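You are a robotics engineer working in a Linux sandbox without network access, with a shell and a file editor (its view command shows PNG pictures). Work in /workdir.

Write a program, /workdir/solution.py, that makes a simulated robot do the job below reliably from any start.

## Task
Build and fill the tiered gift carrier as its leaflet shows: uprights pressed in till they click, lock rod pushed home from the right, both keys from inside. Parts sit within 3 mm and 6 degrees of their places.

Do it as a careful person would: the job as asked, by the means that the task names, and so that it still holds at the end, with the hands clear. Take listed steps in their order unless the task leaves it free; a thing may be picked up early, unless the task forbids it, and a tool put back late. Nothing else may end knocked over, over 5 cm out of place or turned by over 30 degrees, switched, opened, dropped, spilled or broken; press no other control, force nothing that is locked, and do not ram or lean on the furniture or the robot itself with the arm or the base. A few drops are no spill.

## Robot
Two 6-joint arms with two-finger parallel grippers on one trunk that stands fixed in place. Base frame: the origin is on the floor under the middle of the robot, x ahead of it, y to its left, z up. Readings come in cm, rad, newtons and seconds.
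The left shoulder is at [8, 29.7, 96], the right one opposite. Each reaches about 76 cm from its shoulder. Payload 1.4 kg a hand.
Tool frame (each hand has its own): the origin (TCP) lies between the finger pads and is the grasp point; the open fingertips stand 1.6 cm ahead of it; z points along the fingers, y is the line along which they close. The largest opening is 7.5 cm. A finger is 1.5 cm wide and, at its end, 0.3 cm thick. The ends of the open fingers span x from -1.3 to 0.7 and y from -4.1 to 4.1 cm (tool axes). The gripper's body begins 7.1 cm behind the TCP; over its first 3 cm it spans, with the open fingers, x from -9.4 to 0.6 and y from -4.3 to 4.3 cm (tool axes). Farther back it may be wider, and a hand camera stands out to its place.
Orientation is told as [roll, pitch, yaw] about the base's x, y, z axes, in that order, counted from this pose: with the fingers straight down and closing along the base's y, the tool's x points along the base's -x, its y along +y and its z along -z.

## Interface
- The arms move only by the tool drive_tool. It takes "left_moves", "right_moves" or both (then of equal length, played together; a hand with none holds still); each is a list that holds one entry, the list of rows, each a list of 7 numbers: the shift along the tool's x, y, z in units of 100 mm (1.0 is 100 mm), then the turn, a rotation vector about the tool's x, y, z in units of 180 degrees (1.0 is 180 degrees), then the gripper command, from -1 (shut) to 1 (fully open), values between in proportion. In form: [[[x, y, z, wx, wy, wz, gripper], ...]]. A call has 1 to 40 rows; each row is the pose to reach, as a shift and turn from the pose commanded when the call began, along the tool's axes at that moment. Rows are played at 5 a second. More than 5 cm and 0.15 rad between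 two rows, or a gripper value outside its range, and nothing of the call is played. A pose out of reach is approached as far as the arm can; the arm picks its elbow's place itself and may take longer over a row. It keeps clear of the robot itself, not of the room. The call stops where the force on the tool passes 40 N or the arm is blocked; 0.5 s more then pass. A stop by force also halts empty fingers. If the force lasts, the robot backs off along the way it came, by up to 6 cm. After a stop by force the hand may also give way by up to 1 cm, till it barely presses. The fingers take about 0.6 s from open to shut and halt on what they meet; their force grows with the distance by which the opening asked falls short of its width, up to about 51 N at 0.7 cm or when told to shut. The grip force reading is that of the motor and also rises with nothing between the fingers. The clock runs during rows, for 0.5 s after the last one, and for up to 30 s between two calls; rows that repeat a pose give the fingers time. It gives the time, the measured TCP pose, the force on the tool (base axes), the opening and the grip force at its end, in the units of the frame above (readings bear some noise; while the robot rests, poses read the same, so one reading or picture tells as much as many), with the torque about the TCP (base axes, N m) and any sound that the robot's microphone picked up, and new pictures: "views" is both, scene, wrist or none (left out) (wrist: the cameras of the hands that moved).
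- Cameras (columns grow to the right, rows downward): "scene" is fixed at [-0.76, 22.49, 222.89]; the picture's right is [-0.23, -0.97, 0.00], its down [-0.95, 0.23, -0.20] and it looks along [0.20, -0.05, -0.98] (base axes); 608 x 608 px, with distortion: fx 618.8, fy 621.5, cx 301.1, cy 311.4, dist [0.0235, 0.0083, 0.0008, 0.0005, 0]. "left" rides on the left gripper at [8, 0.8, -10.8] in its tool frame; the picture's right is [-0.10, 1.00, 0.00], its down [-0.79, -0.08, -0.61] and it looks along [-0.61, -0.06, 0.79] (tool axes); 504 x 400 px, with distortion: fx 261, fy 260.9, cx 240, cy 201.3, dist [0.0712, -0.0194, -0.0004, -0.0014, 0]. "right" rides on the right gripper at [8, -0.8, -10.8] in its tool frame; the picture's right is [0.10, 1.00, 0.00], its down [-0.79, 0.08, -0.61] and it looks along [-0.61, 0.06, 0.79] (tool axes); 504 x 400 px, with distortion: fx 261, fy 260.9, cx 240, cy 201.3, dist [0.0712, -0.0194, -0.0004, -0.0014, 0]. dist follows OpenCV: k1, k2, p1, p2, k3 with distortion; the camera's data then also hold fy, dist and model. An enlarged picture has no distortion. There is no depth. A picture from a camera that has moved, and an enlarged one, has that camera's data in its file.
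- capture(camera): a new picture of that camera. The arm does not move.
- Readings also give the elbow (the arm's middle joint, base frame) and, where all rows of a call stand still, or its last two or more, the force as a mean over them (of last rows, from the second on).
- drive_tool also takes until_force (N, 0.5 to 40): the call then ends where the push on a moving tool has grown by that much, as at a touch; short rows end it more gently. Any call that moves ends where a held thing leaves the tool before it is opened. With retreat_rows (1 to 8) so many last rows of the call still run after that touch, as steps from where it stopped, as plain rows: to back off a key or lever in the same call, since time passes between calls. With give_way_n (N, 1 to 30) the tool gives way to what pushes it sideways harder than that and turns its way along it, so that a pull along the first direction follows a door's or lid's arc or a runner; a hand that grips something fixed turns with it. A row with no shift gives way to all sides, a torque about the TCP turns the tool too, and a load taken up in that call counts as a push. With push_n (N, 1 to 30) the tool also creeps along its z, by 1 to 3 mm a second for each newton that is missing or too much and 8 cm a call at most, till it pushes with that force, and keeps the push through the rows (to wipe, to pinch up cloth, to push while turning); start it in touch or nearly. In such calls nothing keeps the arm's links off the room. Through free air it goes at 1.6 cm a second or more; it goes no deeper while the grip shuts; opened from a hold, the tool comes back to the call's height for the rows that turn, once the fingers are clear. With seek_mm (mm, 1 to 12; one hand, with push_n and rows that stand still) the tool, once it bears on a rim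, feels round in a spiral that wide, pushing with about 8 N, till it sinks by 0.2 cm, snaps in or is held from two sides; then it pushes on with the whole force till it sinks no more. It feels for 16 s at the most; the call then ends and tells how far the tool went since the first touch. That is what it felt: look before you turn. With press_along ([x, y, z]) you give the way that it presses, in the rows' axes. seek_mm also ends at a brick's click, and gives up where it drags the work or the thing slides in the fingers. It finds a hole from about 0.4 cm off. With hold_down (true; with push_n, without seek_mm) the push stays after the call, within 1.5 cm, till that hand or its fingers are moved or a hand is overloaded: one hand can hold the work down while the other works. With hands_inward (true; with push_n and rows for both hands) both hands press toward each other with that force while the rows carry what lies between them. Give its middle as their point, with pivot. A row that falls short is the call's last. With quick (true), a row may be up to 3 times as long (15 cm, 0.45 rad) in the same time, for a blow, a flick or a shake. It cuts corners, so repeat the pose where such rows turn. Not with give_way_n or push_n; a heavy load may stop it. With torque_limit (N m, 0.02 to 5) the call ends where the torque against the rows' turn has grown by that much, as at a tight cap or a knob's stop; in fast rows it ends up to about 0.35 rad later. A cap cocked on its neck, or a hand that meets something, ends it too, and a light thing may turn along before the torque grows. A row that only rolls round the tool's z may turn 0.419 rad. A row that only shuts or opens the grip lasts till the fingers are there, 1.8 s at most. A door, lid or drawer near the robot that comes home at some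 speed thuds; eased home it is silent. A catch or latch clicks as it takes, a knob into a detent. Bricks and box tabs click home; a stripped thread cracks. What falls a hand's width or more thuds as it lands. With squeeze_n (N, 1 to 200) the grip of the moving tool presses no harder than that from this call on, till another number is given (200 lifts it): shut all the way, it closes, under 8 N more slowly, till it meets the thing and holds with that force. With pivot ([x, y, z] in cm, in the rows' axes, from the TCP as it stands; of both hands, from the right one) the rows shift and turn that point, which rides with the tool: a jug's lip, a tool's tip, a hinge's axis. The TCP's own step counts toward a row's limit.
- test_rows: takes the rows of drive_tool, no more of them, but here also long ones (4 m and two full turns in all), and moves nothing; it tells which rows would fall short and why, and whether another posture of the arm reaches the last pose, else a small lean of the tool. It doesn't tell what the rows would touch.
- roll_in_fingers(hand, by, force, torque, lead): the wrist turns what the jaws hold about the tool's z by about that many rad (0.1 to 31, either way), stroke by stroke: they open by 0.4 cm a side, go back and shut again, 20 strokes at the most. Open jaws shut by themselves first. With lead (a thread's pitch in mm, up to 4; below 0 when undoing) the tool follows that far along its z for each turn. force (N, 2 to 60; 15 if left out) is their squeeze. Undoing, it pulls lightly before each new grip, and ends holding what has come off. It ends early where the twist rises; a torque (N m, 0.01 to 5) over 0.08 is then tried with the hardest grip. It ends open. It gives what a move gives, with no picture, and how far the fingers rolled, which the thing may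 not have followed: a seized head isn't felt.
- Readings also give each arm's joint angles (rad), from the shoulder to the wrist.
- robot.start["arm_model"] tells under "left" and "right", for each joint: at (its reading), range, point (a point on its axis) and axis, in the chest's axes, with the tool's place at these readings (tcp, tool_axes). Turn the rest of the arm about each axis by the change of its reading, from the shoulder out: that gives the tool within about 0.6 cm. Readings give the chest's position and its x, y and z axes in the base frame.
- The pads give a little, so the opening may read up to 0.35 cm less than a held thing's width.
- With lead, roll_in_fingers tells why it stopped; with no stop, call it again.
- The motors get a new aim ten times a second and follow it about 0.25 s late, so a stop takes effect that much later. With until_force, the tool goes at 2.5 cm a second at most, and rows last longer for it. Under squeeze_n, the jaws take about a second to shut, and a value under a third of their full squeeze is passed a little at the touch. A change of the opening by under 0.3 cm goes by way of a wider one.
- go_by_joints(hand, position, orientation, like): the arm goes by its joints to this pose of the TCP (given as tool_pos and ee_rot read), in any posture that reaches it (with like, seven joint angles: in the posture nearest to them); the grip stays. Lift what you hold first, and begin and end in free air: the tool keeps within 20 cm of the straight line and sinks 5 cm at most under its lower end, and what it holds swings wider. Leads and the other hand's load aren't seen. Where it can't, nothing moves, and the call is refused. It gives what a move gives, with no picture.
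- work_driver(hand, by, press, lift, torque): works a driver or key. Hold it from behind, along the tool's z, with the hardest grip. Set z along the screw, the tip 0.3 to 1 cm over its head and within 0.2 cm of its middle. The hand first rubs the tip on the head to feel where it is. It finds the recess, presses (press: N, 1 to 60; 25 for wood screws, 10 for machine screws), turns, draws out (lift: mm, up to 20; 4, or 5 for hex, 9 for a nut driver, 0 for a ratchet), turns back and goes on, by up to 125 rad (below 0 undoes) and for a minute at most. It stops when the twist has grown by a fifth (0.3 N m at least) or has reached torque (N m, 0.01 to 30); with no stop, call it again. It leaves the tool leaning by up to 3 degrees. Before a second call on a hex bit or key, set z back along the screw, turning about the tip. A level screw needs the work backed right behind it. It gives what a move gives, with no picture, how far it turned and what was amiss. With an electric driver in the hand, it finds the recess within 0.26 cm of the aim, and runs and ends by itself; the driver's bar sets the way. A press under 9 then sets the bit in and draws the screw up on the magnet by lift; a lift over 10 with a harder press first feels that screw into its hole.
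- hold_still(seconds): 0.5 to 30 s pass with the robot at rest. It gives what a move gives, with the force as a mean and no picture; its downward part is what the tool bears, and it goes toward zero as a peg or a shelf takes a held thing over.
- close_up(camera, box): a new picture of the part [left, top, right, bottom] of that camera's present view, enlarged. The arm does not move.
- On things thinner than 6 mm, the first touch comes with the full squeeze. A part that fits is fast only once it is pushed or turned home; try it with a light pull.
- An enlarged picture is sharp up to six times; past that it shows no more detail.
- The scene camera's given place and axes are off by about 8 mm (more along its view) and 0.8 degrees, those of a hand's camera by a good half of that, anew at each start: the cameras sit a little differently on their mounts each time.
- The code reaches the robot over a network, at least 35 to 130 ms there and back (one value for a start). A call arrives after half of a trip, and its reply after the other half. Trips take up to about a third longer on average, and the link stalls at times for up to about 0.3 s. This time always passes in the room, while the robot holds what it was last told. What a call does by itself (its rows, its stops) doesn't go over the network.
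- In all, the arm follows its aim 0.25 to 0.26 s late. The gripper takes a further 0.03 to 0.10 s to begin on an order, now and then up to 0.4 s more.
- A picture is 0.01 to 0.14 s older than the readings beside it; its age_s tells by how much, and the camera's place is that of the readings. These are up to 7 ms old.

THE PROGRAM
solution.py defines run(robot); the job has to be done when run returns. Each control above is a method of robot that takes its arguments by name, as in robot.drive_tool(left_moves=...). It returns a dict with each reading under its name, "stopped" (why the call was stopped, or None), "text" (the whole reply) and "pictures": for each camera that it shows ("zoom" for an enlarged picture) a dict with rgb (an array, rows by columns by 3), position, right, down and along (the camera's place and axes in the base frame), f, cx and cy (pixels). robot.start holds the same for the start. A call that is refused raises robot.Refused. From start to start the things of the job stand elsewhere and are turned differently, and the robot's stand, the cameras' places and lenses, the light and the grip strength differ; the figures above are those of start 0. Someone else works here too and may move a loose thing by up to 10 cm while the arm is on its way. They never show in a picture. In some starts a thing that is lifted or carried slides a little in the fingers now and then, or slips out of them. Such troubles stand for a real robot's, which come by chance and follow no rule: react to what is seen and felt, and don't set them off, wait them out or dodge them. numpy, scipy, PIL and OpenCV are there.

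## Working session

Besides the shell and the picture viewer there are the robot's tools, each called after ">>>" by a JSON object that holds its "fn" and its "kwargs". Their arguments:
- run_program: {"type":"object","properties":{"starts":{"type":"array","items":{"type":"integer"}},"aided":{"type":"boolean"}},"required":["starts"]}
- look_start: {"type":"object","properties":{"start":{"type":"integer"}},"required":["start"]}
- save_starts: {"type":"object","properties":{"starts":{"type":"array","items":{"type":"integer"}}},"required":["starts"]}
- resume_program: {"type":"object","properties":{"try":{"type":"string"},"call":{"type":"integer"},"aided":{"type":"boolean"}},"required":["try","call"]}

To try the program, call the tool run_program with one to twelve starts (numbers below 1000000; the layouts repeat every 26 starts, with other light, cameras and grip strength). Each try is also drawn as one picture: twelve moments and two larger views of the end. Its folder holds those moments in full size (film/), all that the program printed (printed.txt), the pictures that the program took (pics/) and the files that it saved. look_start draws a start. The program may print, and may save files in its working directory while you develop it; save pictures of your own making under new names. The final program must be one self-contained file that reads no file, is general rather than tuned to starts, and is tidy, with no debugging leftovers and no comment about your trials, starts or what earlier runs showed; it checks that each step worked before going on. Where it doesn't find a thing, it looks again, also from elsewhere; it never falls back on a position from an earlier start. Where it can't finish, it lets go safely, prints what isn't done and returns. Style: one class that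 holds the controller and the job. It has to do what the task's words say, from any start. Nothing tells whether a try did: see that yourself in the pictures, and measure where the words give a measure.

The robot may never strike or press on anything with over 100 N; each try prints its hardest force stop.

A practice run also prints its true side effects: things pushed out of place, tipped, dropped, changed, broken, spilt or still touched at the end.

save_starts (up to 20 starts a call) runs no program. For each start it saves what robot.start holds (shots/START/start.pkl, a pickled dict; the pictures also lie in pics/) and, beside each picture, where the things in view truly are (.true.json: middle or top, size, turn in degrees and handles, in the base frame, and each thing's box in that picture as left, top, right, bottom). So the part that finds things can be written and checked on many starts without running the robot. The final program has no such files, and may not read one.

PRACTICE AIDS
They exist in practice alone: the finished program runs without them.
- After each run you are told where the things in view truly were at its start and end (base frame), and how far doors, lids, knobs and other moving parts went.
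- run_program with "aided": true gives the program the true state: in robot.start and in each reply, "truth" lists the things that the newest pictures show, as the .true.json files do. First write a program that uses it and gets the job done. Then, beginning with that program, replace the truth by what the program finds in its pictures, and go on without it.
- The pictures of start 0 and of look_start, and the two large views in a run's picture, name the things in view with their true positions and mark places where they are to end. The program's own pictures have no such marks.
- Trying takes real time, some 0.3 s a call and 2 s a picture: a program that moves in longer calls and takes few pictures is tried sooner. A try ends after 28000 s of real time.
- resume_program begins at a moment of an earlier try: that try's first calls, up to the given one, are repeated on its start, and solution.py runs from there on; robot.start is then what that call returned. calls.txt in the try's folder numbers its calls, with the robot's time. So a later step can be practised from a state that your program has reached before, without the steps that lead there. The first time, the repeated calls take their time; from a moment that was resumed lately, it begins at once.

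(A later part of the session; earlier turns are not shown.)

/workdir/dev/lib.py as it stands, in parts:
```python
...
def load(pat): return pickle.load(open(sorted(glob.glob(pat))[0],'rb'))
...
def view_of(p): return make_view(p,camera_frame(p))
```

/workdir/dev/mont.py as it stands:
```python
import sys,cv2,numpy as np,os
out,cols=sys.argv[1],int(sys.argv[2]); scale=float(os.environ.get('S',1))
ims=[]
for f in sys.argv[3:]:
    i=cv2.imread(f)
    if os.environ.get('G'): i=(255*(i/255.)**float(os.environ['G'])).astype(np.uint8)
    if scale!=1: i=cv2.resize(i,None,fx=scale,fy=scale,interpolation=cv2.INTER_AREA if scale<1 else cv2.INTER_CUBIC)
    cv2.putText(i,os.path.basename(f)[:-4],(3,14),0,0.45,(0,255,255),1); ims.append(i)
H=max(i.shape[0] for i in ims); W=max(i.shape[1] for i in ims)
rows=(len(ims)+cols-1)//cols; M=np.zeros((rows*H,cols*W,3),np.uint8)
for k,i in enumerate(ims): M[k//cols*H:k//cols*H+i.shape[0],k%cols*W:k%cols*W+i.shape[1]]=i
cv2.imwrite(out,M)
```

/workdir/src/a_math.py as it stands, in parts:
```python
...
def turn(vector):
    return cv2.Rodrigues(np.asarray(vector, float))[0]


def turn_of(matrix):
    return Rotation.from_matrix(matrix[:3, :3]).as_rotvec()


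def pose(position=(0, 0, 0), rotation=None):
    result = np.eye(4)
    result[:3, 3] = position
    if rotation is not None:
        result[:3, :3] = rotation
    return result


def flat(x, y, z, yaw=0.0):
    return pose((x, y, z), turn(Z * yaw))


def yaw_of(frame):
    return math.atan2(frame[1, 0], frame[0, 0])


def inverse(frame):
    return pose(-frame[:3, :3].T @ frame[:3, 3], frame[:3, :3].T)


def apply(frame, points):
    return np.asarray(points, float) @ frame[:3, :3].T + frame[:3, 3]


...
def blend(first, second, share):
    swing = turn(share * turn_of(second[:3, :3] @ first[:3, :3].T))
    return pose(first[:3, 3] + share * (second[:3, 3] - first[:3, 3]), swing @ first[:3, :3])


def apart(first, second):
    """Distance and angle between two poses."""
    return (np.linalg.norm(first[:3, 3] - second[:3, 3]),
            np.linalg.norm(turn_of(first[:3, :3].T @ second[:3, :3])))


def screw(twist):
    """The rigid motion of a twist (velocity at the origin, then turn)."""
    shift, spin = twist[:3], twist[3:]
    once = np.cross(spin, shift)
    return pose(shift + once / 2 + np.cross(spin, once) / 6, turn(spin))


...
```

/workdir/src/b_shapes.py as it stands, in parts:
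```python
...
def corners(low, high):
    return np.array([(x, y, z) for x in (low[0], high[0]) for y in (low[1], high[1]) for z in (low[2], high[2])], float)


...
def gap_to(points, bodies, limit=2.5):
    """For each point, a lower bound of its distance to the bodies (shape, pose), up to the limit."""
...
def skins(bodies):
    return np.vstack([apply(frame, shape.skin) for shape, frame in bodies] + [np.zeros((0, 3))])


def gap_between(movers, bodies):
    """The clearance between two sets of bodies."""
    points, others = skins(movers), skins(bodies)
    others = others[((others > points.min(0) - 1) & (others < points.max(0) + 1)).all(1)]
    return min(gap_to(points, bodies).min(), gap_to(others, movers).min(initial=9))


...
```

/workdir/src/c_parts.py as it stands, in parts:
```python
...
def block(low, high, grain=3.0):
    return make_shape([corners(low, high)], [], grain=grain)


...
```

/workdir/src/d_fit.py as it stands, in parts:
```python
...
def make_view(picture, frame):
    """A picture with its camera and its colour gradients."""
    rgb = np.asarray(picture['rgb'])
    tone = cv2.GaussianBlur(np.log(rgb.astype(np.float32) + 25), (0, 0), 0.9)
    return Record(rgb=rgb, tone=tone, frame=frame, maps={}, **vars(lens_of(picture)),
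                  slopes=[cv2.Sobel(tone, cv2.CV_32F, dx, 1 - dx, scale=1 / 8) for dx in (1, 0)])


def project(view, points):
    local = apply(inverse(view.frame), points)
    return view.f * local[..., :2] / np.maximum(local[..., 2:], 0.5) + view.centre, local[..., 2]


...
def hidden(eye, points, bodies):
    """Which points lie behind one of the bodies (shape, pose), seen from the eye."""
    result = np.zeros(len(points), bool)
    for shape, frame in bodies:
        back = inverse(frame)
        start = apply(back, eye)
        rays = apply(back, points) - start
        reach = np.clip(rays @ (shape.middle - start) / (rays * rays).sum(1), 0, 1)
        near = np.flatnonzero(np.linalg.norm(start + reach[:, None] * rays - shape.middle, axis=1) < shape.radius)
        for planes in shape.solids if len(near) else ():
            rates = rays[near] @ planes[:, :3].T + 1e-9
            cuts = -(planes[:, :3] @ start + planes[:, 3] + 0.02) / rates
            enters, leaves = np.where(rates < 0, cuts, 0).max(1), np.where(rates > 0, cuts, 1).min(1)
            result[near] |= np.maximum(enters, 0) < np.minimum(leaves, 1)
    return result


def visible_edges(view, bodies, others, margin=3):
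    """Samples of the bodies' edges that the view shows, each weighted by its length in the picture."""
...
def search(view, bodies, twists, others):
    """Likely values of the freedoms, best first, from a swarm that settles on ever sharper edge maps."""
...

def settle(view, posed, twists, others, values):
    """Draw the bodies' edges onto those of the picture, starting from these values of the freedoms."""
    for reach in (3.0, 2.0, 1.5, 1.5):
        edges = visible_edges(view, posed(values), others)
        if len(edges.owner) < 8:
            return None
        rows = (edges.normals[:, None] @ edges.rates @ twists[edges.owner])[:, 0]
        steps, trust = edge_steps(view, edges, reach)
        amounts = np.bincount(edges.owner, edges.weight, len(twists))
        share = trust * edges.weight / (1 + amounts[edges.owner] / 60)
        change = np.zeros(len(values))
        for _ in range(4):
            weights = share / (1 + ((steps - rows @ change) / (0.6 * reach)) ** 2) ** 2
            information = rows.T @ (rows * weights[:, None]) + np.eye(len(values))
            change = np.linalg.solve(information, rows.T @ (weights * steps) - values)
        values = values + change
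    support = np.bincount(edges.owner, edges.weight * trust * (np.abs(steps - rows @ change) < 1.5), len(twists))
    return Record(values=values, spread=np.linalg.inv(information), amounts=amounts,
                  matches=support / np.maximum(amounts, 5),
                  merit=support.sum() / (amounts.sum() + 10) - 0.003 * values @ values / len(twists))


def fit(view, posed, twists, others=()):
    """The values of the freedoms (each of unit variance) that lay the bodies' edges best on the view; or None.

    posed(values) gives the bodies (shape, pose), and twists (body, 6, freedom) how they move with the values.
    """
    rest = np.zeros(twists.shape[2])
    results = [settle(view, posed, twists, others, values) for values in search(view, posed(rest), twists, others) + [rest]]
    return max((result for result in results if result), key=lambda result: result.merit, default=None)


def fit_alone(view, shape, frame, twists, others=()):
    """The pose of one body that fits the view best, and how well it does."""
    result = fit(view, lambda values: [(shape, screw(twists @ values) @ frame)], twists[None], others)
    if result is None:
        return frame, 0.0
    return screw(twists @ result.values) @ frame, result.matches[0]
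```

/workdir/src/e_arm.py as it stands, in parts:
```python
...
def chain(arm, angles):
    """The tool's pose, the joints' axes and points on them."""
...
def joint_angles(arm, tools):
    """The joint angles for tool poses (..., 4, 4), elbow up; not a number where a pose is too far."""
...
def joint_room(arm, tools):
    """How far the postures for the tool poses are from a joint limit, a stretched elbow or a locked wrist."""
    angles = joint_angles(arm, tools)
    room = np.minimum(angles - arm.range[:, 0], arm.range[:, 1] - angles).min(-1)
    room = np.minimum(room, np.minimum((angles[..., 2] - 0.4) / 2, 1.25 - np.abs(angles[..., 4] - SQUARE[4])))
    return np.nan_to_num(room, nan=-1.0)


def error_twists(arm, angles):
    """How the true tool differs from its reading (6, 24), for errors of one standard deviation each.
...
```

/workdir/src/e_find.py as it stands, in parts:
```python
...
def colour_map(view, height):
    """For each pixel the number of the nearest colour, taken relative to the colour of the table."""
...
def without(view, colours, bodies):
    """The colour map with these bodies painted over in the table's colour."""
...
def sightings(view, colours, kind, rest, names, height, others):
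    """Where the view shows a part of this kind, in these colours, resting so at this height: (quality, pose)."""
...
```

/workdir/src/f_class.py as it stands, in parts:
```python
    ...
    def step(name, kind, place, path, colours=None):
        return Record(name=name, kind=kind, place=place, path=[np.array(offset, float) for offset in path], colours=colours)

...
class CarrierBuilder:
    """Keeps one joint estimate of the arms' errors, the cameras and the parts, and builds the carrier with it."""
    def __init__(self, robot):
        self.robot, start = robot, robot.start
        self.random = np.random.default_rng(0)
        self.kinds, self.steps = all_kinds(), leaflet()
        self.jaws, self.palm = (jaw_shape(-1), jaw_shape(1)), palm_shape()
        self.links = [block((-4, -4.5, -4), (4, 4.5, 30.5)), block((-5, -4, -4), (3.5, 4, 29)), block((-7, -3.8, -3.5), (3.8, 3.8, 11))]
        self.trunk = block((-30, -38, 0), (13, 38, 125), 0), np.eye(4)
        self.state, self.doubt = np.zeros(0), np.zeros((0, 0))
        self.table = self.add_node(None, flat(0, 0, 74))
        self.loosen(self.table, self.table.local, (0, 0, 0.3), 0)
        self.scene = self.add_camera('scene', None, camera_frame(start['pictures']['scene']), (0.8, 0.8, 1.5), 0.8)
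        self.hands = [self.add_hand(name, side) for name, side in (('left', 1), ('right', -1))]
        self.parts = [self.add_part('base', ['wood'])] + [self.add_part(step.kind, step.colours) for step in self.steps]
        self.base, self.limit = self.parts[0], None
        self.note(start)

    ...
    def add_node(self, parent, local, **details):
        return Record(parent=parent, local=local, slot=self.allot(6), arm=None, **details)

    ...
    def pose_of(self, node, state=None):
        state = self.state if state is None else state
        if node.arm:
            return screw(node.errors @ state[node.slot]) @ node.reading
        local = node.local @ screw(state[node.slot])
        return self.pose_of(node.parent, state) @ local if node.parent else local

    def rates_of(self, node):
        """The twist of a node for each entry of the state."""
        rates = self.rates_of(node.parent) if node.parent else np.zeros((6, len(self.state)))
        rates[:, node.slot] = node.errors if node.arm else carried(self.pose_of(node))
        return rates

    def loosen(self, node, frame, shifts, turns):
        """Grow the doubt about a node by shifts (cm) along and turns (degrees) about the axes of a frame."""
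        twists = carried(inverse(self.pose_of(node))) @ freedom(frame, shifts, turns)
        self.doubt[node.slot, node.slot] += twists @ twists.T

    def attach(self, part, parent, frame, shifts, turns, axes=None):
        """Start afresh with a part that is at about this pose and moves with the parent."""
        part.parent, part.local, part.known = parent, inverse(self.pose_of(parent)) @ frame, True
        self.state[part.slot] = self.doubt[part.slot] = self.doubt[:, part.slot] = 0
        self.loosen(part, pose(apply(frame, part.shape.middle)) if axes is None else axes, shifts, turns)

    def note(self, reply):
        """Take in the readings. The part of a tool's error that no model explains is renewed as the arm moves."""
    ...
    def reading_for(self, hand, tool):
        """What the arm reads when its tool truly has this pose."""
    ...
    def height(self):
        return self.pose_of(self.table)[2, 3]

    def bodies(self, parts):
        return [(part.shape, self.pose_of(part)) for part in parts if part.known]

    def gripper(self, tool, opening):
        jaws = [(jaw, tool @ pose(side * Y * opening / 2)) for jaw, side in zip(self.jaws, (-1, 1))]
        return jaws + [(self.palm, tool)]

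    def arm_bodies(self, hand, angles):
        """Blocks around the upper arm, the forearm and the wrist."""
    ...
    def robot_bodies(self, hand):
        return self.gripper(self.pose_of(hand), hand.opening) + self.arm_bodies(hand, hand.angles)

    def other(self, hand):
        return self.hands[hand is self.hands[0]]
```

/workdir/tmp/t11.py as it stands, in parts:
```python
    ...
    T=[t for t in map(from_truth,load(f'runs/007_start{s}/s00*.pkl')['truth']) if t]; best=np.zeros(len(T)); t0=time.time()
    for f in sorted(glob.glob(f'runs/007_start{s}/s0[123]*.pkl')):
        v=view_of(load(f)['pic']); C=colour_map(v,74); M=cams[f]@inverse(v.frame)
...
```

```bash
cd /workdir; cat > src/g_motion.py <<'E'

    # ------------------------------------------------------------ moving

    def play(self, hand, aims, opening=None, **options):
        """Lead the hand's command through these poses; False if that was stopped."""
        hand.asked = hand.asked if opening is None else opening
        grip = float(np.clip(2 * hand.asked / 7.5 - 1, -1, 1))
        for start in range(0, len(aims), 20):
            moves = [inverse(hand.aim) @ aim for aim in aims[start:start + 20]]
            rows = [[*(move[:3, 3] / 10).tolist(), *(turn_of(move) / math.pi).tolist(), grip] for move in moves]
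            self.reply = self.robot.drive_tool(**{hand.name + '_moves': [rows]}, **options)
            self.note(self.reply)
            if self.reply['stopped']:
                hand.aim = hand.reading
                return False
            hand.aim = hand.aim @ moves[-1]
        return True

    def aim_at(self, hand, aim, step=2.0, **options):
        distance, angle = apart(hand.aim, aim)
        count = max(1, math.ceil(max(distance / step, angle / 0.1)))
        return self.play(hand, [blend(hand.aim, aim, (k + 1) / count) for k in range(count)], **options)

    def glide(self, hand, tool, step=2.0, **options):
        """Go straight to a true pose of the tool; the command keeps its present lead over the reading."""
        return self.aim_at(hand, self.reading_for(hand, tool) @ inverse(hand.reading) @ hand.aim, step, **options)

    def set_jaws(self, hand, opening, **options):
        return self.play(hand, [hand.aim], opening, **options)

    def close_in(self, hand, tool, tolerance, point=(0, 0, 0), way=None, tries=6):
        """Correct till a point that rides with the tool is where this pose has it; along the way it matters less."""
        for attempt in range(tries + 1):
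            error = apply(tool, point) - apply(self.pose_of(hand), point)
            if way is not None:
                error -= 0.7 * way * (error @ way)
            if np.linalg.norm(error) < tolerance and apart(tool, self.pose_of(hand))[1] < 0.3 * tolerance:
                return True
            if attempt == tries or apart(hand.aim, hand.reading)[0] > 1.8 or not self.glide(hand, tool):
                return False

    def obstacles(self, hand, leave=None):
        parts = [part for part in self.parts if part is not leave and part is not hand.load]
        return self.bodies(parts) + self.robot_bodies(self.other(hand)) + [self.trunk]

    def free_gaps(self, points):
        """How far points are above the table and short of the stands behind the parts."""
        gaps = points[:, 2] - self.height()
        return gaps if self.limit is None else np.minimum(gaps, self.limit[3] - points @ self.limit[:3])

    def path_gaps(self, hand, path, obstacles):
        """The clearance of the hand, its wrist and its load at each posture of a path."""
        held = [(hand.load.shape, inverse(self.pose_of(hand)) @ self.pose_of(hand.load))] if hand.load else []
        skin = skins(self.gripper(np.eye(4), max(hand.opening, hand.asked)) + held)
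        first, last = (error_twists(hand.arm, path[k]) @ self.state[hand.slot] for k in (0, -1))
        points = np.array([np.vstack([apply(screw(first + (last - first) * share) @ chain(hand.arm, angles)[0], skin),
                                      skins(self.arm_bodies(hand, angles)[2:])])
                           for angles, share in zip(path, np.linspace(0, 1, len(path)))])
        crowd = points.reshape(-1, 3)
        return np.minimum(gap_to(crowd, obstacles), self.free_gaps(crowd)).reshape(len(path), -1).min(1)

    def route(self, hand, goal):
        """Postures from here to the goal that keep clear of everything: straight, or by way of raised ones."""
        start, obstacles = hand.angles, self.obstacles(hand)
        ends = np.minimum(self.path_gaps(hand, [start, goal], obstacles), 1.8) - 0.25
        weights, candidates = np.array([50, 45, 35, 25, 20, 12]), [[start, goal]]
        for count in range(240):
            spread = 0.08 + 0.3 * count / 240
            shares = ([self.random.random()], sorted(self.random.random(2) * 0.3 + (0, 0.7)))[count % 2]
            vias = [start + (goal - start) * share + spread * (self.random.normal(size=6) * 0.7 - (0, 1.2, 0.2, -0.8, 0, 0))
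                    for share in shares]
            if joint_room(hand.arm, np.array([chain(hand.arm, via)[0] for via in vias])).min() > 0.03:
                candidates.append([start, *vias, goal])
        for stops in sorted(candidates, key=lambda stops: np.linalg.norm(np.diff(stops, axis=0) * weights, axis=1).sum()):
            lengths = np.r_[0, np.cumsum(np.linalg.norm(np.diff(stops, axis=0) * weights, axis=1) + 1e-6)]

            def along(marks):
                return np.array([np.interp(marks, lengths, joint) for joint in np.transpose(stops)]).T

            def clear(spacing):
                marks = np.linspace(0, lengths[-1], 2 + math.ceil(lengths[-1] / spacing))
                needed = np.minimum(np.minimum(ends[0] + 0.12 * marks, ends[1] + 0.12 * marks[::-1]), 1.8)
                return (self.path_gaps(hand, along(marks), obstacles) >= needed).all()

            if clear(9.0) and clear(2.0):
                shares = np.linspace(0, 1, 3 + math.ceil(lengths[-1] / 2.4))[1:]
                return along(lengths[-1] * (shares - 0.6 * np.sin(2 * math.pi * shares) / (2 * math.pi)))
        return None

    def travel(self, hand, tool, opening=None):
        """Take the tool through free air to a true pose."""
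        if opening is not None and abs(opening - hand.asked) > 0.2:
            self.set_jaws(hand, opening)
        reading = self.reading_for(hand, tool)
        path = self.route(hand, joint_angles(hand.arm, reading)) if joint_room(hand.arm, reading) > 0 else None
        if path is None:
            return False
        aims, last = [], hand.aim
        for aim in (chain(hand.arm, angles)[0] for angles in path):
            distance, angle = apart(last, aim)
            count = math.ceil(max(distance / 4.8, angle / 0.145, 0.1))
            aims += [blend(last, aim, (k + 1) / count) for k in range(count)]
            last = aim
        return self.play(hand, aims)

    def park(self, hand):
        tool = flat(4, 55 * hand.side, 100, 90 * DEG * hand.side) @ pose(rotation=DOWN)
        return apart(self.pose_of(hand), tool)[0] < 4 or self.travel(hand, tool)
E
cat > tmp/t13.py <<'E'
exec(open('dev/lib.py').read())
for s in [0,1,2,3,5,6,7,8,9,10,11,12]:
    T=[t for t in map(from_truth,load(f'runs/007_start{s}/s00*.pkl')['truth']) if t]
    B=inverse(T[0][1]); print(s,T[0][1][:2,3].round(),' '.join('%s(%.0f,%.0f)'%(k[:3],*(B@F)[:2,3]) for k,F in T if k in('tin','lid','bar','finger') and (B@F)[1,3]>9))
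E
python tmp/t13.py; S=0.42 python dev/mont.py tmp/a.png 4 runs/007_start{0,1,3,6,7,9,10,12}/s03_tile.png
```

```text
0 [39. 12.] tin(-14,17) fin(43,10) fin(40,16) bar(-4,13)
1 [ 45. -11.] tin(-45,22) lid(-26,15) bar(-2,14)
2 [39. 14.] fin(18,12) lid(-26,11) bar(-3,13)
3 [46.  7.] tin(-44,10) lid(-23,10) bar(-2,12)
5 [40.  4.] tin(-45,15) lid(-19,19) bar(2,15)
6 [48. -5.] tin(-41,14) tin(-45,23) lid(-24,17) bar(-3,16)
7 [46. -1.] tin(-37,10) fin(43,14) lid(-24,12) bar(-3,13)
8 [45.  5.] tin(-39,13) lid(-21,13) bar(1,16)
9 [43. -4.] tin(-45,18) fin(44,11) lid(-26,14) bar(-3,14)
10 [40. -3.] tin(-40,15) lid(-22,15) bar(3,16)
11 [39. -5.] tin(-47,13) lid(-24,16) bar(-3,17)
12 [43.  9.] tin(-34,16) tin(-47,12) fin(46,12) lid(-19,17) bar(2,16)
```

View /workdir/tmp/a.png

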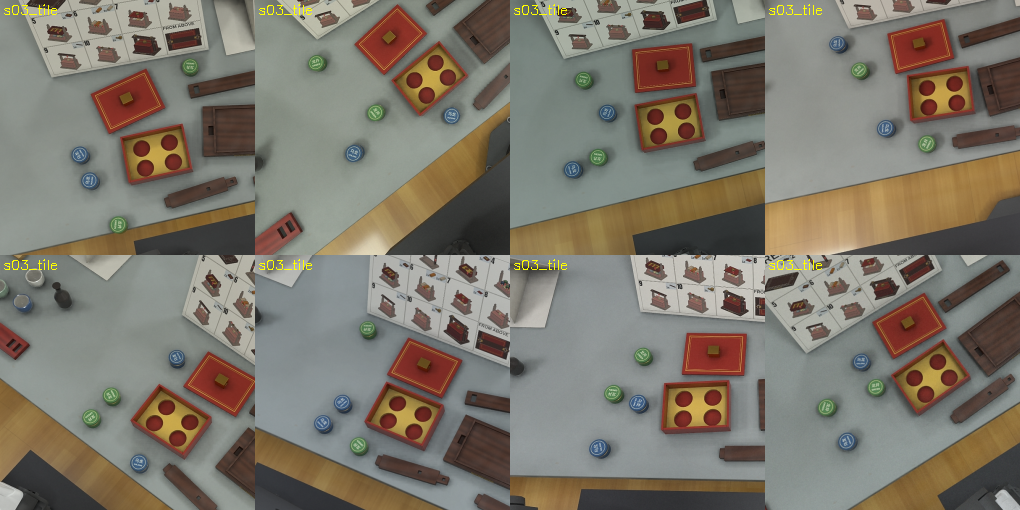

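```bash
cd /workdir; python - <<'E'
p='/workdir/src/d_fit.py'; s=open(p).read()
s=s.replace('''        for planes in shape.solids if len(near) else ():
            rates = rays[near] @ planes[:, :3].T + 1e-9
            cuts = -(planes[:, :3] @ start + planes[:, 3] + 0.02) / rates
            enters, leaves = np.where(rates < 0, cuts, 0).max(1), np.where(rates > 0, cuts, 1).min(1)
            result[near] |= np.maximum(enters, 0) < np.minimum(leaves, 1)
''','''        for planes in shape.solids if len(near) else ():
            heights = planes[:, :3] @ start + planes[:, 3] + 0.02
            if heights.max() > 2.5:
                rates = rays[near] @ planes[:, :3].T + 1e-9
                cuts = -heights / rates
                enters, leaves = np.where(rates < 0, cuts, 0).max(1), np.where(rates > 0, cuts, 1).min(1)
                result[near] |= np.maximum(enters, 0) < np.minimum(leaves, 1)
''')
s=s.replace('"""Which points lie behind one of the bodies (shape, pose), seen from the eye."""','"""Which points lie behind one of the bodies (shape, pose), seen from the eye; its own housing aside."""')
s=s.replace("def settle(view, posed, twists, others, values):","def settle(view, posed, twists, others, values, heeded):")
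s=s.replace("share = trust * edges.weight / (1 + amounts[edges.owner] / 60)","share = trust * edges.weight * (heeded / (1 + amounts / 60))[edges.owner]")
a=s.index('def fit(view'); b=s.index('def fit_alone')
s=s[:a]+'''def fit(view, posed, twists, others=(), least=0.0):
    """The values of the freedoms (each of unit variance) that lay the bodies' edges best on the view; or None.

    posed(values) gives the bodies (shape, pose), and twists (body, 6, freedom) how they move with the values.
    Bodies that match less than `least` have no say.
    """
    rest = np.zeros(twists.shape[2])
    results = [settle(view, posed, twists, others, values, 1.0) for values in search(view, posed(rest), twists, others) + [rest]]
    best = max((result for result in results if result), key=lambda result: result.merit, default=None)
    if best and best.matches.min() < least:
        return settle(view, posed, twists, others, best.values, best.matches >= least)
    return best


'''+s[b:]
open(p,'w').write(s)
E
cat > src/h_vision.py <<'E'

    # ------------------------------------------------------------ looking

    def picture(self, camera, points=None):
        """A new picture, enlarged so that it just holds the points."""
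        size = camera.lens.size
        half, middle = size / 2, size / 2
        if points is not None:
            pixels = np.clip(project(Record(frame=self.pose_of(camera), **vars(camera.lens)), points)[0], 0, size)
            half = np.clip((np.ptp(pixels, axis=0) / size).max() + 0.04, 1 / 6, 1) * size / 2
            middle = np.clip((pixels.min(0) + pixels.max(0)) / 2, half, size - half)
        reply = self.robot.close_up(camera=camera.name, box=np.r_[middle - half, middle + half].round().astype(int).tolist())
        self.note(reply)
        view = make_view(reply['pictures']['zoom'], self.pose_of(camera))
        view.camera = camera
        return view

    def screens(self, leave=()):
        """All that can hide something: both arms and the parts."""
        parts = [part for part in self.parts if not any(part is other for other in leave)]
        return self.bodies(parts) + [body for hand in self.hands for body in self.robot_bodies(hand)]

    def see(self, view, nodes, least=0.55, others=None):
        """Fit the nodes' shapes to the view together and learn from those that match. Each is told its match."""
        view.frame = self.pose_of(view.camera)
        owners = visible_edges(view, self.bodies(nodes), self.screens(nodes) if others is None else others, -10)
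        amounts = np.bincount(owners.owner, owners.weight, len(nodes))
        for node in nodes:
            node.match, node.amount = 0.0, 0.0
        nodes = [node for node, amount in zip(nodes, amounts) if amount > 6]
        if not nodes:
            return
        rates = np.array([self.rates_of(node) for node in nodes]) - self.rates_of(view.camera)
        sizes, axes = np.linalg.eigh(self.doubt)
        root = axes * np.sqrt(np.maximum(sizes, 0))
        sizes, axes = np.linalg.svd(np.vstack(rates) @ root, full_matrices=False)[1:]
        basis = root @ axes[sizes > 1e-5].T

        def posed(values):
            state = self.state + basis @ values
            back = view.frame @ inverse(self.pose_of(view.camera, state))
            return [(node.shape, back @ self.pose_of(node, state)) for node in nodes]

        result = fit(view, posed, rates @ basis, self.screens(nodes) if others is None else others, least)
        if result:
            self.state = self.state + basis @ result.values
            self.doubt = self.doubt - basis @ (np.eye(len(result.values)) - result.spread) @ basis.T
            view.frame = self.pose_of(view.camera)
            for node, match, amount in zip(nodes, result.matches, result.amounts):
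                node.match, node.amount = match, amount

    def look(self, camera, points=None):
        view = self.picture(camera, points)
        self.see(view, [part for part in self.parts if part.known])
        return view

    def sight_jaws(self, hand):
        """Learn how a camera sits on its hand from the open jaws."""
        tool = self.pose_of(hand)
        view = self.picture(hand.camera, apply(tool, corners((-2, -4.6, -2), (0.7, 4.6, 2.5))))
        jaws = [self.add_node(hand, inverse(tool) @ frame, shape=shape, known=True)
                for shape, frame in self.gripper(tool, hand.opening)[:2]]
        for jaw in jaws:
            self.loosen(jaw, tool, 0.04, 0.15)
        self.see(view, jaws, 0.5, [])

    def taken(self, shape, frame):
        """Whether a known part already stands there."""
        middle = apply(frame, shape.middle)
        return any(gap_to(middle[None], [(block(other.hull.min(0), other.hull.max(0), 0), place)])[0] < 0.4
                   for other, place in self.bodies(self.parts))

    def find(self, views):
        """Search the views for the parts that aren't known, the large ones first."""
        for names in (('base', 'round', 'slotted', 'lid', 'bar', 'upright'), ('rod', 'finger', 'tin'), ('key',)):
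            sorts = {(part.name, *part.colours): part for part in self.parts if not part.known and part.name in names}
            found = []
            for view in views if sorts else ():
                view.frame = self.pose_of(view.camera)
                colours = without(view, colour_map(view, self.height()), self.bodies(self.parts))
                for sort, part in sorts.items():
                    found += [(quality, sort, view, inverse(view.frame) @ frame) for quality, frame in
                              sightings(view, colours, part.kind, part.kind.rest, part.colours, self.height(), self.screens())]
            for quality, sort, view, local in sorted(found, key=lambda entry: -entry[0]):
                part = next((part for part in self.parts if not part.known and (part.name, *part.colours) == sort), None)
                frame = self.pose_of(view.camera) @ local
                if part and quality > 0.55 and not self.taken(part.shape, frame):
                    self.lay(part, frame, 0.5, 4)
                    self.see(view, [part])
                    part.known = part.match > 0.55

    def lay(self, part, frame, shift, swing):
        """Take a part as lying on the table at about this pose."""
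        spot = frame @ inverse(part.kind.rest)
        frame = flat(*spot[:2, 3], self.height(), yaw_of(spot)) @ part.kind.rest
        self.attach(part, self.table, frame, (shift, shift, 0.015), (0.1, 0.1, swing))
E
cat > src/i_plan.py <<'E'

    # ------------------------------------------------------------ planning how to hold a part

    def make_leg(self, part, frames, offsets, costs, spare, back):
        """Each grip with the part at each of the frames: the tool poses on the way there, and what each hand makes of them."""
        tools = np.array(frames)[None] @ np.array([grip.tool for grip in part.kind.grips])[:, None]
        tools = np.stack([pose(offset) @ tools for offset in [0 * Z, *offsets]] + [tools @ pose(-Z * back)], axis=2)
        room = np.array([joint_room(hand.arm, tools).min(-1) for hand in self.hands])
        cost = np.where(room > 0.07, 0.06 / np.maximum(room - 0.04, 0.01), np.inf) + costs
        return Record(part=part, frames=frames, tools=tools, cost=cost, spare=spare, checked=np.zeros(cost.shape, bool),
                      obstacles=self.bodies(other for other in self.parts if other is not part) + [self.trunk])

    def check(self, leg, index):
        """Add what the clearances of one way to hold the part cost."""
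        hand, grip, least = self.hands[index[0]], leg.part.kind.grips[index[1]], 9.0
        tools, own = leg.tools[index[1:]], [(leg.part.shape, leg.frames[index[2]])]
        for number, tool in enumerate(tools):
            movers = self.gripper(tool, grip.width + 2 * leg.spare)
            wrist = self.arm_bodies(hand, joint_angles(hand.arm, tool))[1:]
            gaps = [gap_between(movers, leg.obstacles), gap_to(skins(wrist), leg.obstacles[:-1]).min() - 0.5,
                    self.free_gaps(skins(movers)[np.linalg.norm(skins(movers) - tool[:3, 3], axis=1) > 4.5]).min()]
            least = min(least, *gaps, *([gap_between(movers, own) + 0.2] if number == 0 else []))
            if least < 0.15:
                break
        leg.checked[index] = True
        leg.cost[index] += 2.0 * max(0.0, 0.8 - least) ** 2 / least if least >= 0.15 else np.inf

    def cheapest(self, part, pick, place, stage=None):
        """The cheapest way from the pick to the place, by way of a second grip at the stage if there is one."""
        grips = np.array([grip.cost for grip in part.kind.grips])
        for _ in range(1500):
            first, second = pick.cost.min(-1) + grips, place.cost.min(-1) + grips
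            if stage is None:
                totals = first + place.cost.min(-1)
                taking = giving = np.unravel_index(totals.argmin(), totals.shape)
                uses = []
            else:
                halves = [(half[..., None] + stage.cost).reshape(-1, len(stage.frames)) for half in (first, second)]
                totals = halves[0].min(0) + halves[1].min(0)
                taking, giving = (np.unravel_index(half[:, totals.argmin()].argmin(), first.shape) for half in halves)
                uses = [(stage, (*taking, totals.argmin())), (stage, (*giving, totals.argmin()))]
            if not np.isfinite(totals.min()):
                break
            uses = [(pick, (*taking, pick.cost[taking].argmin())), *uses, (place, (*giving, place.cost[giving].argmin()))]
            waiting = [(leg, index) for leg, index in (uses[0], uses[-1], *uses[1:-1]) if not leg.checked[index]]
            if not waiting:
                (_, start), (leg, end) = uses[:2]
                return Record(part=part, cost=totals.min(), hand=self.hands[taking[0]], grip=part.kind.grips[taking[1]],
                              pick=pick.tools[start[1:]][0], goal=leg.frames[end[2]], staged=stage is not None)
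            self.check(*waiting[0])
        return None

    def places(self, part, step):
        """The poses, in the base's frame, in which the part may be let go, and their costs."""
        places = [(step.place @ twin, 0.0) for twin in part.kind.twins]
        if part.name in ('finger', 'tin') and step.place[0, 3]:
            for lean in (7 * DEG, 12 * DEG):
                tipped = pose(Z * part.shape.hull[:, 0].max() * math.sin(lean), turn(-Y * lean * np.sign(step.place[0, 3])))
                places += [(step.place @ tipped @ twin, 40 * lean ** 2) for twin in part.kind.twins]
        return places

    def stages(self, part):
        """Free spots on the table, near the robot, where the part could be set down for another grip."""
        others, spots = self.bodies(other for other in self.parts if other is not part), []
        front = min(apply(frame, shape.hull)[:, 0].min() for shape, frame in others + self.bodies([part]))
        self.front = min(self.front, front)
        for x, y, yaw in self.random.uniform((self.front, -42, 0), (50, 42, 2 * math.pi), (1500, 3)):
            frame = flat(x, y, self.height(), yaw) @ part.kind.rest
            points = apply(frame, part.shape.skin)
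            if len(spots) < 150 and points[:, 0].min() > self.front + 1 and gap_to(points, others).min() > 1.5:
                spots.append(frame)
        return spots

    def plan(self, part, step):
        """How to take a part to its place, or to a spot from which another grip can."""
        base = self.pose_of(self.base)
        frames, costs = zip(*self.places(part, step))
        offsets = [base[:3, :3] @ offset for offset in step.path]
        offsets += [offsets[0] * share for share in (0.25, 0.5, 0.75) if np.linalg.norm(offsets[0]) > 8]
        pick = self.make_leg(part, [self.pose_of(part)], [Z * 2.5], 0.0, 0.6, 5.0)
        place = self.make_leg(part, [base @ frame for frame in frames], offsets, np.array(costs), 0.3, 0.0)
        plans = [self.cheapest(part, pick, place)]
        if plans[0] is None or plans[0].cost > 6:
            spots = self.stages(part)
            if spots:
                plans.append(self.cheapest(part, pick, place, self.make_leg(part, spots, [Z * 2.5], 1.5, 0.6, 5.0)))
        return min((plan for plan in plans if plan), key=lambda plan: plan.cost, default=None)
E
sed -i 's/self.base, self.limit = self.parts\[0\], None/self.base, self.limit, self.front = self.parts[0], None, 40.0/' src/f_class.py
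cat > dev/full.py <<'E'
exec(open('/workdir/dev/lib.py').read())
exec(compile(''.join(open(f).read() for f in sorted(glob.glob('/workdir/src/[f-z]_*.py'))),'class','exec'))
E
cat > tmp/t14.py <<'E'
exec(open('dev/full.py').read())
import sys
for s in [0,1,2,3,5,6,7,8,9,10,11,12]:
    st=pickle.load(open(f'shots/{s}/start.pkl','rb')); c=CarrierBuilder(Record(start=st)); t0=time.time()
    views=[]
    for f in sorted(glob.glob(f'runs/007_start{s}/s0[123]*.pkl')):
        d=load(f); c.note(d['r']); v=view_of(d['pic']); v.camera=c.scene; views.append(v)
    c.find(views)
    for v in views: c.see(v,[p for p in c.parts if p.known])
    T=[t for t in map(from_truth,load(f'runs/007_start{s}/s00*.pkl')['truth']) if t]; err=[]
    for k,F in T:
        m=apply(F,c.kinds[k].shape.middle); ds=[apply(c.pose_of(p),p.shape.middle)-m for p in c.parts if p.known and p.name==k]
        err.append(min(ds,key=np.linalg.norm) if ds else [99]*3)
    err=np.array(err); print(s,round(time.time()-t0,1),[p.name for p in c.parts if not p.known],err.mean(0),np.abs(err-err.mean(0)).max(0),round(c.height(),2))
    c.robot=None; pickle.dump(c,open(f'tmp/c{s}.pkl','wb'))
E
python tmp/t14.py
```

```text
0 18.9 [] [-1.707  0.851  0.019] [0.293 0.312 0.019] 74.02
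1 19.8 [] [ 0.785 -0.031 -0.011] [0.18  0.255 0.019] 73.99
2 20.2 [] [-0.471 -0.539 -0.04 ] [0.634 0.397 0.019] 73.96
3 21.3 [] [ 1.268 -0.144  0.005] [0.746 0.317 0.019] 74.0
5 21.3 [] [2.013 1.468 0.031] [0.406 0.221 0.019] 74.03
6 20.3 [] [0.092 1.076 0.018] [0.241 0.289 0.019] 74.02
7 20.1 [] [-0.454  0.185 -0.027] [0.279 0.24  0.019] 73.97
8 21.4 [] [ 0.303 -2.587  0.049] [0.48  0.283 0.019] 74.05
9 20.6 [] [ 0.628 -0.718 -0.018] [0.262 0.45  0.019] 73.98
10 19.6 [] [1.211 0.884 0.033] [0.52  0.22  0.019] 74.03
11 26.2 [] [-1.829 -0.418  0.001] [0.815 0.29  0.019] 74.0
12 20.2 [] [-1.199  1.486  0.046] [1.018 0.452 0.019] 74.04
```

```bash
cd /workdir; cat >> src/i_plan.py <<'E'

    def fence(self):
        """The stands rise just behind the parts as they were laid out: keep the hands short of there."""
        rows = [self.pose_of(part) @ inverse(part.kind.rest) for part in self.parts if part.known and part.shape.radius > 8]
        yaw = np.median([(yaw_of(row) + math.pi / 4) % (math.pi / 2) - math.pi / 4 for row in rows])
        away = turn(Z * yaw / 2) @ X
        points = skins(self.bodies(self.parts))
        self.limit, self.front = np.r_[away, (points @ away).max() + 4.0], points[:, 0].min()

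    def face_base(self):
        """Let the base's y point away from the robot."""
        frame = self.pose_of(self.base)
        if frame[0, 1] < 0:
            self.lay(self.base, frame @ flat(0, 0, 0, math.pi), 0.2, 1)

    def loose(self, step):
        return [part for part in self.parts if part.name == step.kind and part.parent is self.table
                and step.colours in (None, part.colours)]
E
python - <<'E'
p='/workdir/src/i_plan.py'; s=open(p).read()
s=s.replace('''        front = min(apply(frame, shape.hull)[:, 0].min() for shape, frame in others + self.bodies([part]))
        self.front = min(self.front, front)
''','')
open(p,'w').write(s)
E
cat > tmp/t15.py <<'E'
exec(open('dev/full.py').read())
import sys
for s in map(int,sys.argv[1:]):
    st=pickle.load(open(f'shots/{s}/start.pkl','rb')); c=CarrierBuilder(Record(start=st)); o=pickle.load(open(f'tmp/c{s}.pkl','rb'))
    T=[t for t in map(from_truth,load(f'runs/007_start{s}/s00*.pkl')['truth']) if t]; D=pose(T[0][1][:3,3]-o.pose_of(o.base)[:3,3])
    for p,q in zip(c.parts,o.parts): c.lay(p,D@o.pose_of(q),.1,1)
    c.face_base(); c.fence(); out=[]; t0=time.time()
    for step in c.steps:
        txt=step.kind[:3]+':'
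        for n in range(3):
            plans=[p for p in (c.plan(part,step) for part in c.loose(step)) if p]
            if not plans: txt+='NONE'; part=c.loose(step)[0]; break
            p=min(plans,key=lambda p:p.cost); part=p.part
            txt+='%s%.1f'%(p.hand.name[0].upper(),p.cost)
            if not p.staged: break
            txt+='>'; c.lay(part,p.goal,.1,1)
        c.attach(part,c.base,c.pose_of(c.base)@step.place,.1,1); out.append(txt)
    print(s,c.pose_of(c.base)[:2,3].round(),' '.join(out),'%.0fs'%(time.time()-t0),flush=True)
E
(python tmp/t15.py 0 1 2 3 5 6 > tmp/o1.txt 2>&1 &); python tmp/t15.py 7 8 9 10 11 12 > tmp/o2.txt 2>&1; sleep 20; cat tmp/o1.txt tmp/o2.txt
```

```text
0 [39. 12.] upr:R3.9>R0.7 upr:R4.3>R0.8 rou:L1.0 tin:L2.4 tin:L1.9 tin:NONE tin:NONE slo:R0.6 fin:L3.6 fin:R4.0 fin:R2.0 lid:L0.7 rod:R0.9 bar:L0.7 key:NONE key:NONE 46s
1 [ 45. -11.] upr:R1.0 upr:R0.8 rou:R0.8 tin:L3.1 tin:R2.2 tin:L2.7 tin:L2.8 slo:R0.6 fin:R3.5 fin:R3.6 fin:R2.0 lid:L1.1 rod:R5.5>R0.9 bar:NONE key:NONE key:NONE 14s
2 [39. 14.] upr:L1.2 upr:R4.0>R0.8 rou:L1.0 tin:NONE tin:L1.9 tin:L2.5 tin:NONE slo:R0.7 fin:R4.0 fin:R6.2 fin:L2.1 lid:L0.7 rod:R1.0 bar:L0.7 key:NONE key:NONE 43s
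3 [46.  7.] upr:L1.1 upr:R5.9 rou:L0.9 tin:L2.4 tin:L2.0 tin:NONE tin:L2.6 slo:R0.7 fin:R3.6 fin:R3.7 fin:R2.1 lid:L0.8 rod:NONE bar:L1.3 key:NONE key:NONE 26s
5 [40.  4.] upr:L1.0 upr:R0.7 rou:L0.6 tin:L1.7 tin:L1.9 tin:NONE tin:NONE slo:R0.6 fin:R3.5 fin:R6.2 fin:R2.0 lid:L0.8 rod:R4.4>R0.9 bar:L0.7 key:NONE key:NONE 36s
6 [48. -5.] upr:R0.9 upr:R0.7 rou:L0.9 tin:R2.3 tin:L2.4 tin:L2.8 tin:L2.7 slo:R0.7 fin:R3.5 fin:R3.6 fin:R2.0 lid:L1.0 rod:NONE bar:NONE key:NONE key:NONE 11s
7 [46. -1.] upr:L1.1 upr:R1.4 rou:L0.7 tin:L2.2 tin:L2.3 tin:NONE tin:NONE slo:R0.7 fin:R3.6 fin:R3.7 fin:R2.1 lid:L0.9 rod:R1.5 bar:L1.3 key:NONE key:NONE 31s
8 [45.  5.] upr:L1.1 upr:R1.9 rou:L0.7 tin:L2.4 tin:L2.0 tin:L2.3 tin:NONE slo:R0.6 fin:R3.5 fin:R3.7 fin:R2.1 lid:L0.8 rod:NONE bar:L1.8 key:NONE key:NONE 33s
9 [43. -4.] upr:R1.2 upr:R0.7 rou:L0.6 tin:L1.8 tin:L2.3 tin:L2.3 tin:L2.7 slo:R0.7 fin:R3.6 fin:R3.6 fin:R2.0 lid:L0.9 rod:NONE bar:L0.8 key:NONE key:NONE 17s
10 [40. -3.] upr:R1.0 upr:R0.7 rou:L0.6 tin:L1.7 tin:L2.1 tin:L2.0 tin:NONE slo:R0.6 fin:R3.5 fin:R3.6 fin:R2.1 lid:L0.8 rod:R2.7 bar:R0.9 key:NONE key:NONE 30s
11 [39. -5.] upr:L0.9 upr:R0.8 rou:L0.6 tin:L1.6 tin:L2.2 tin:L2.1 tin:NONE slo:R0.7 fin:R3.6 fin:R4.2 fin:R2.0 lid:L0.8 rod:R6.0 bar:L0.8 key:NONE key:NONE 30s
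12 [43.  9.] upr:R1.8 upr:R1.0 rou:L0.7 tin:L2.0 tin:L2.0 tin:L2.6 tin:L2.5 slo:R0.7 fin:R3.6 fin:R3.6 fin:R2.1 lid:L0.8 rod:NONE bar:L0.9 key:NONE key:NONE 24s
```

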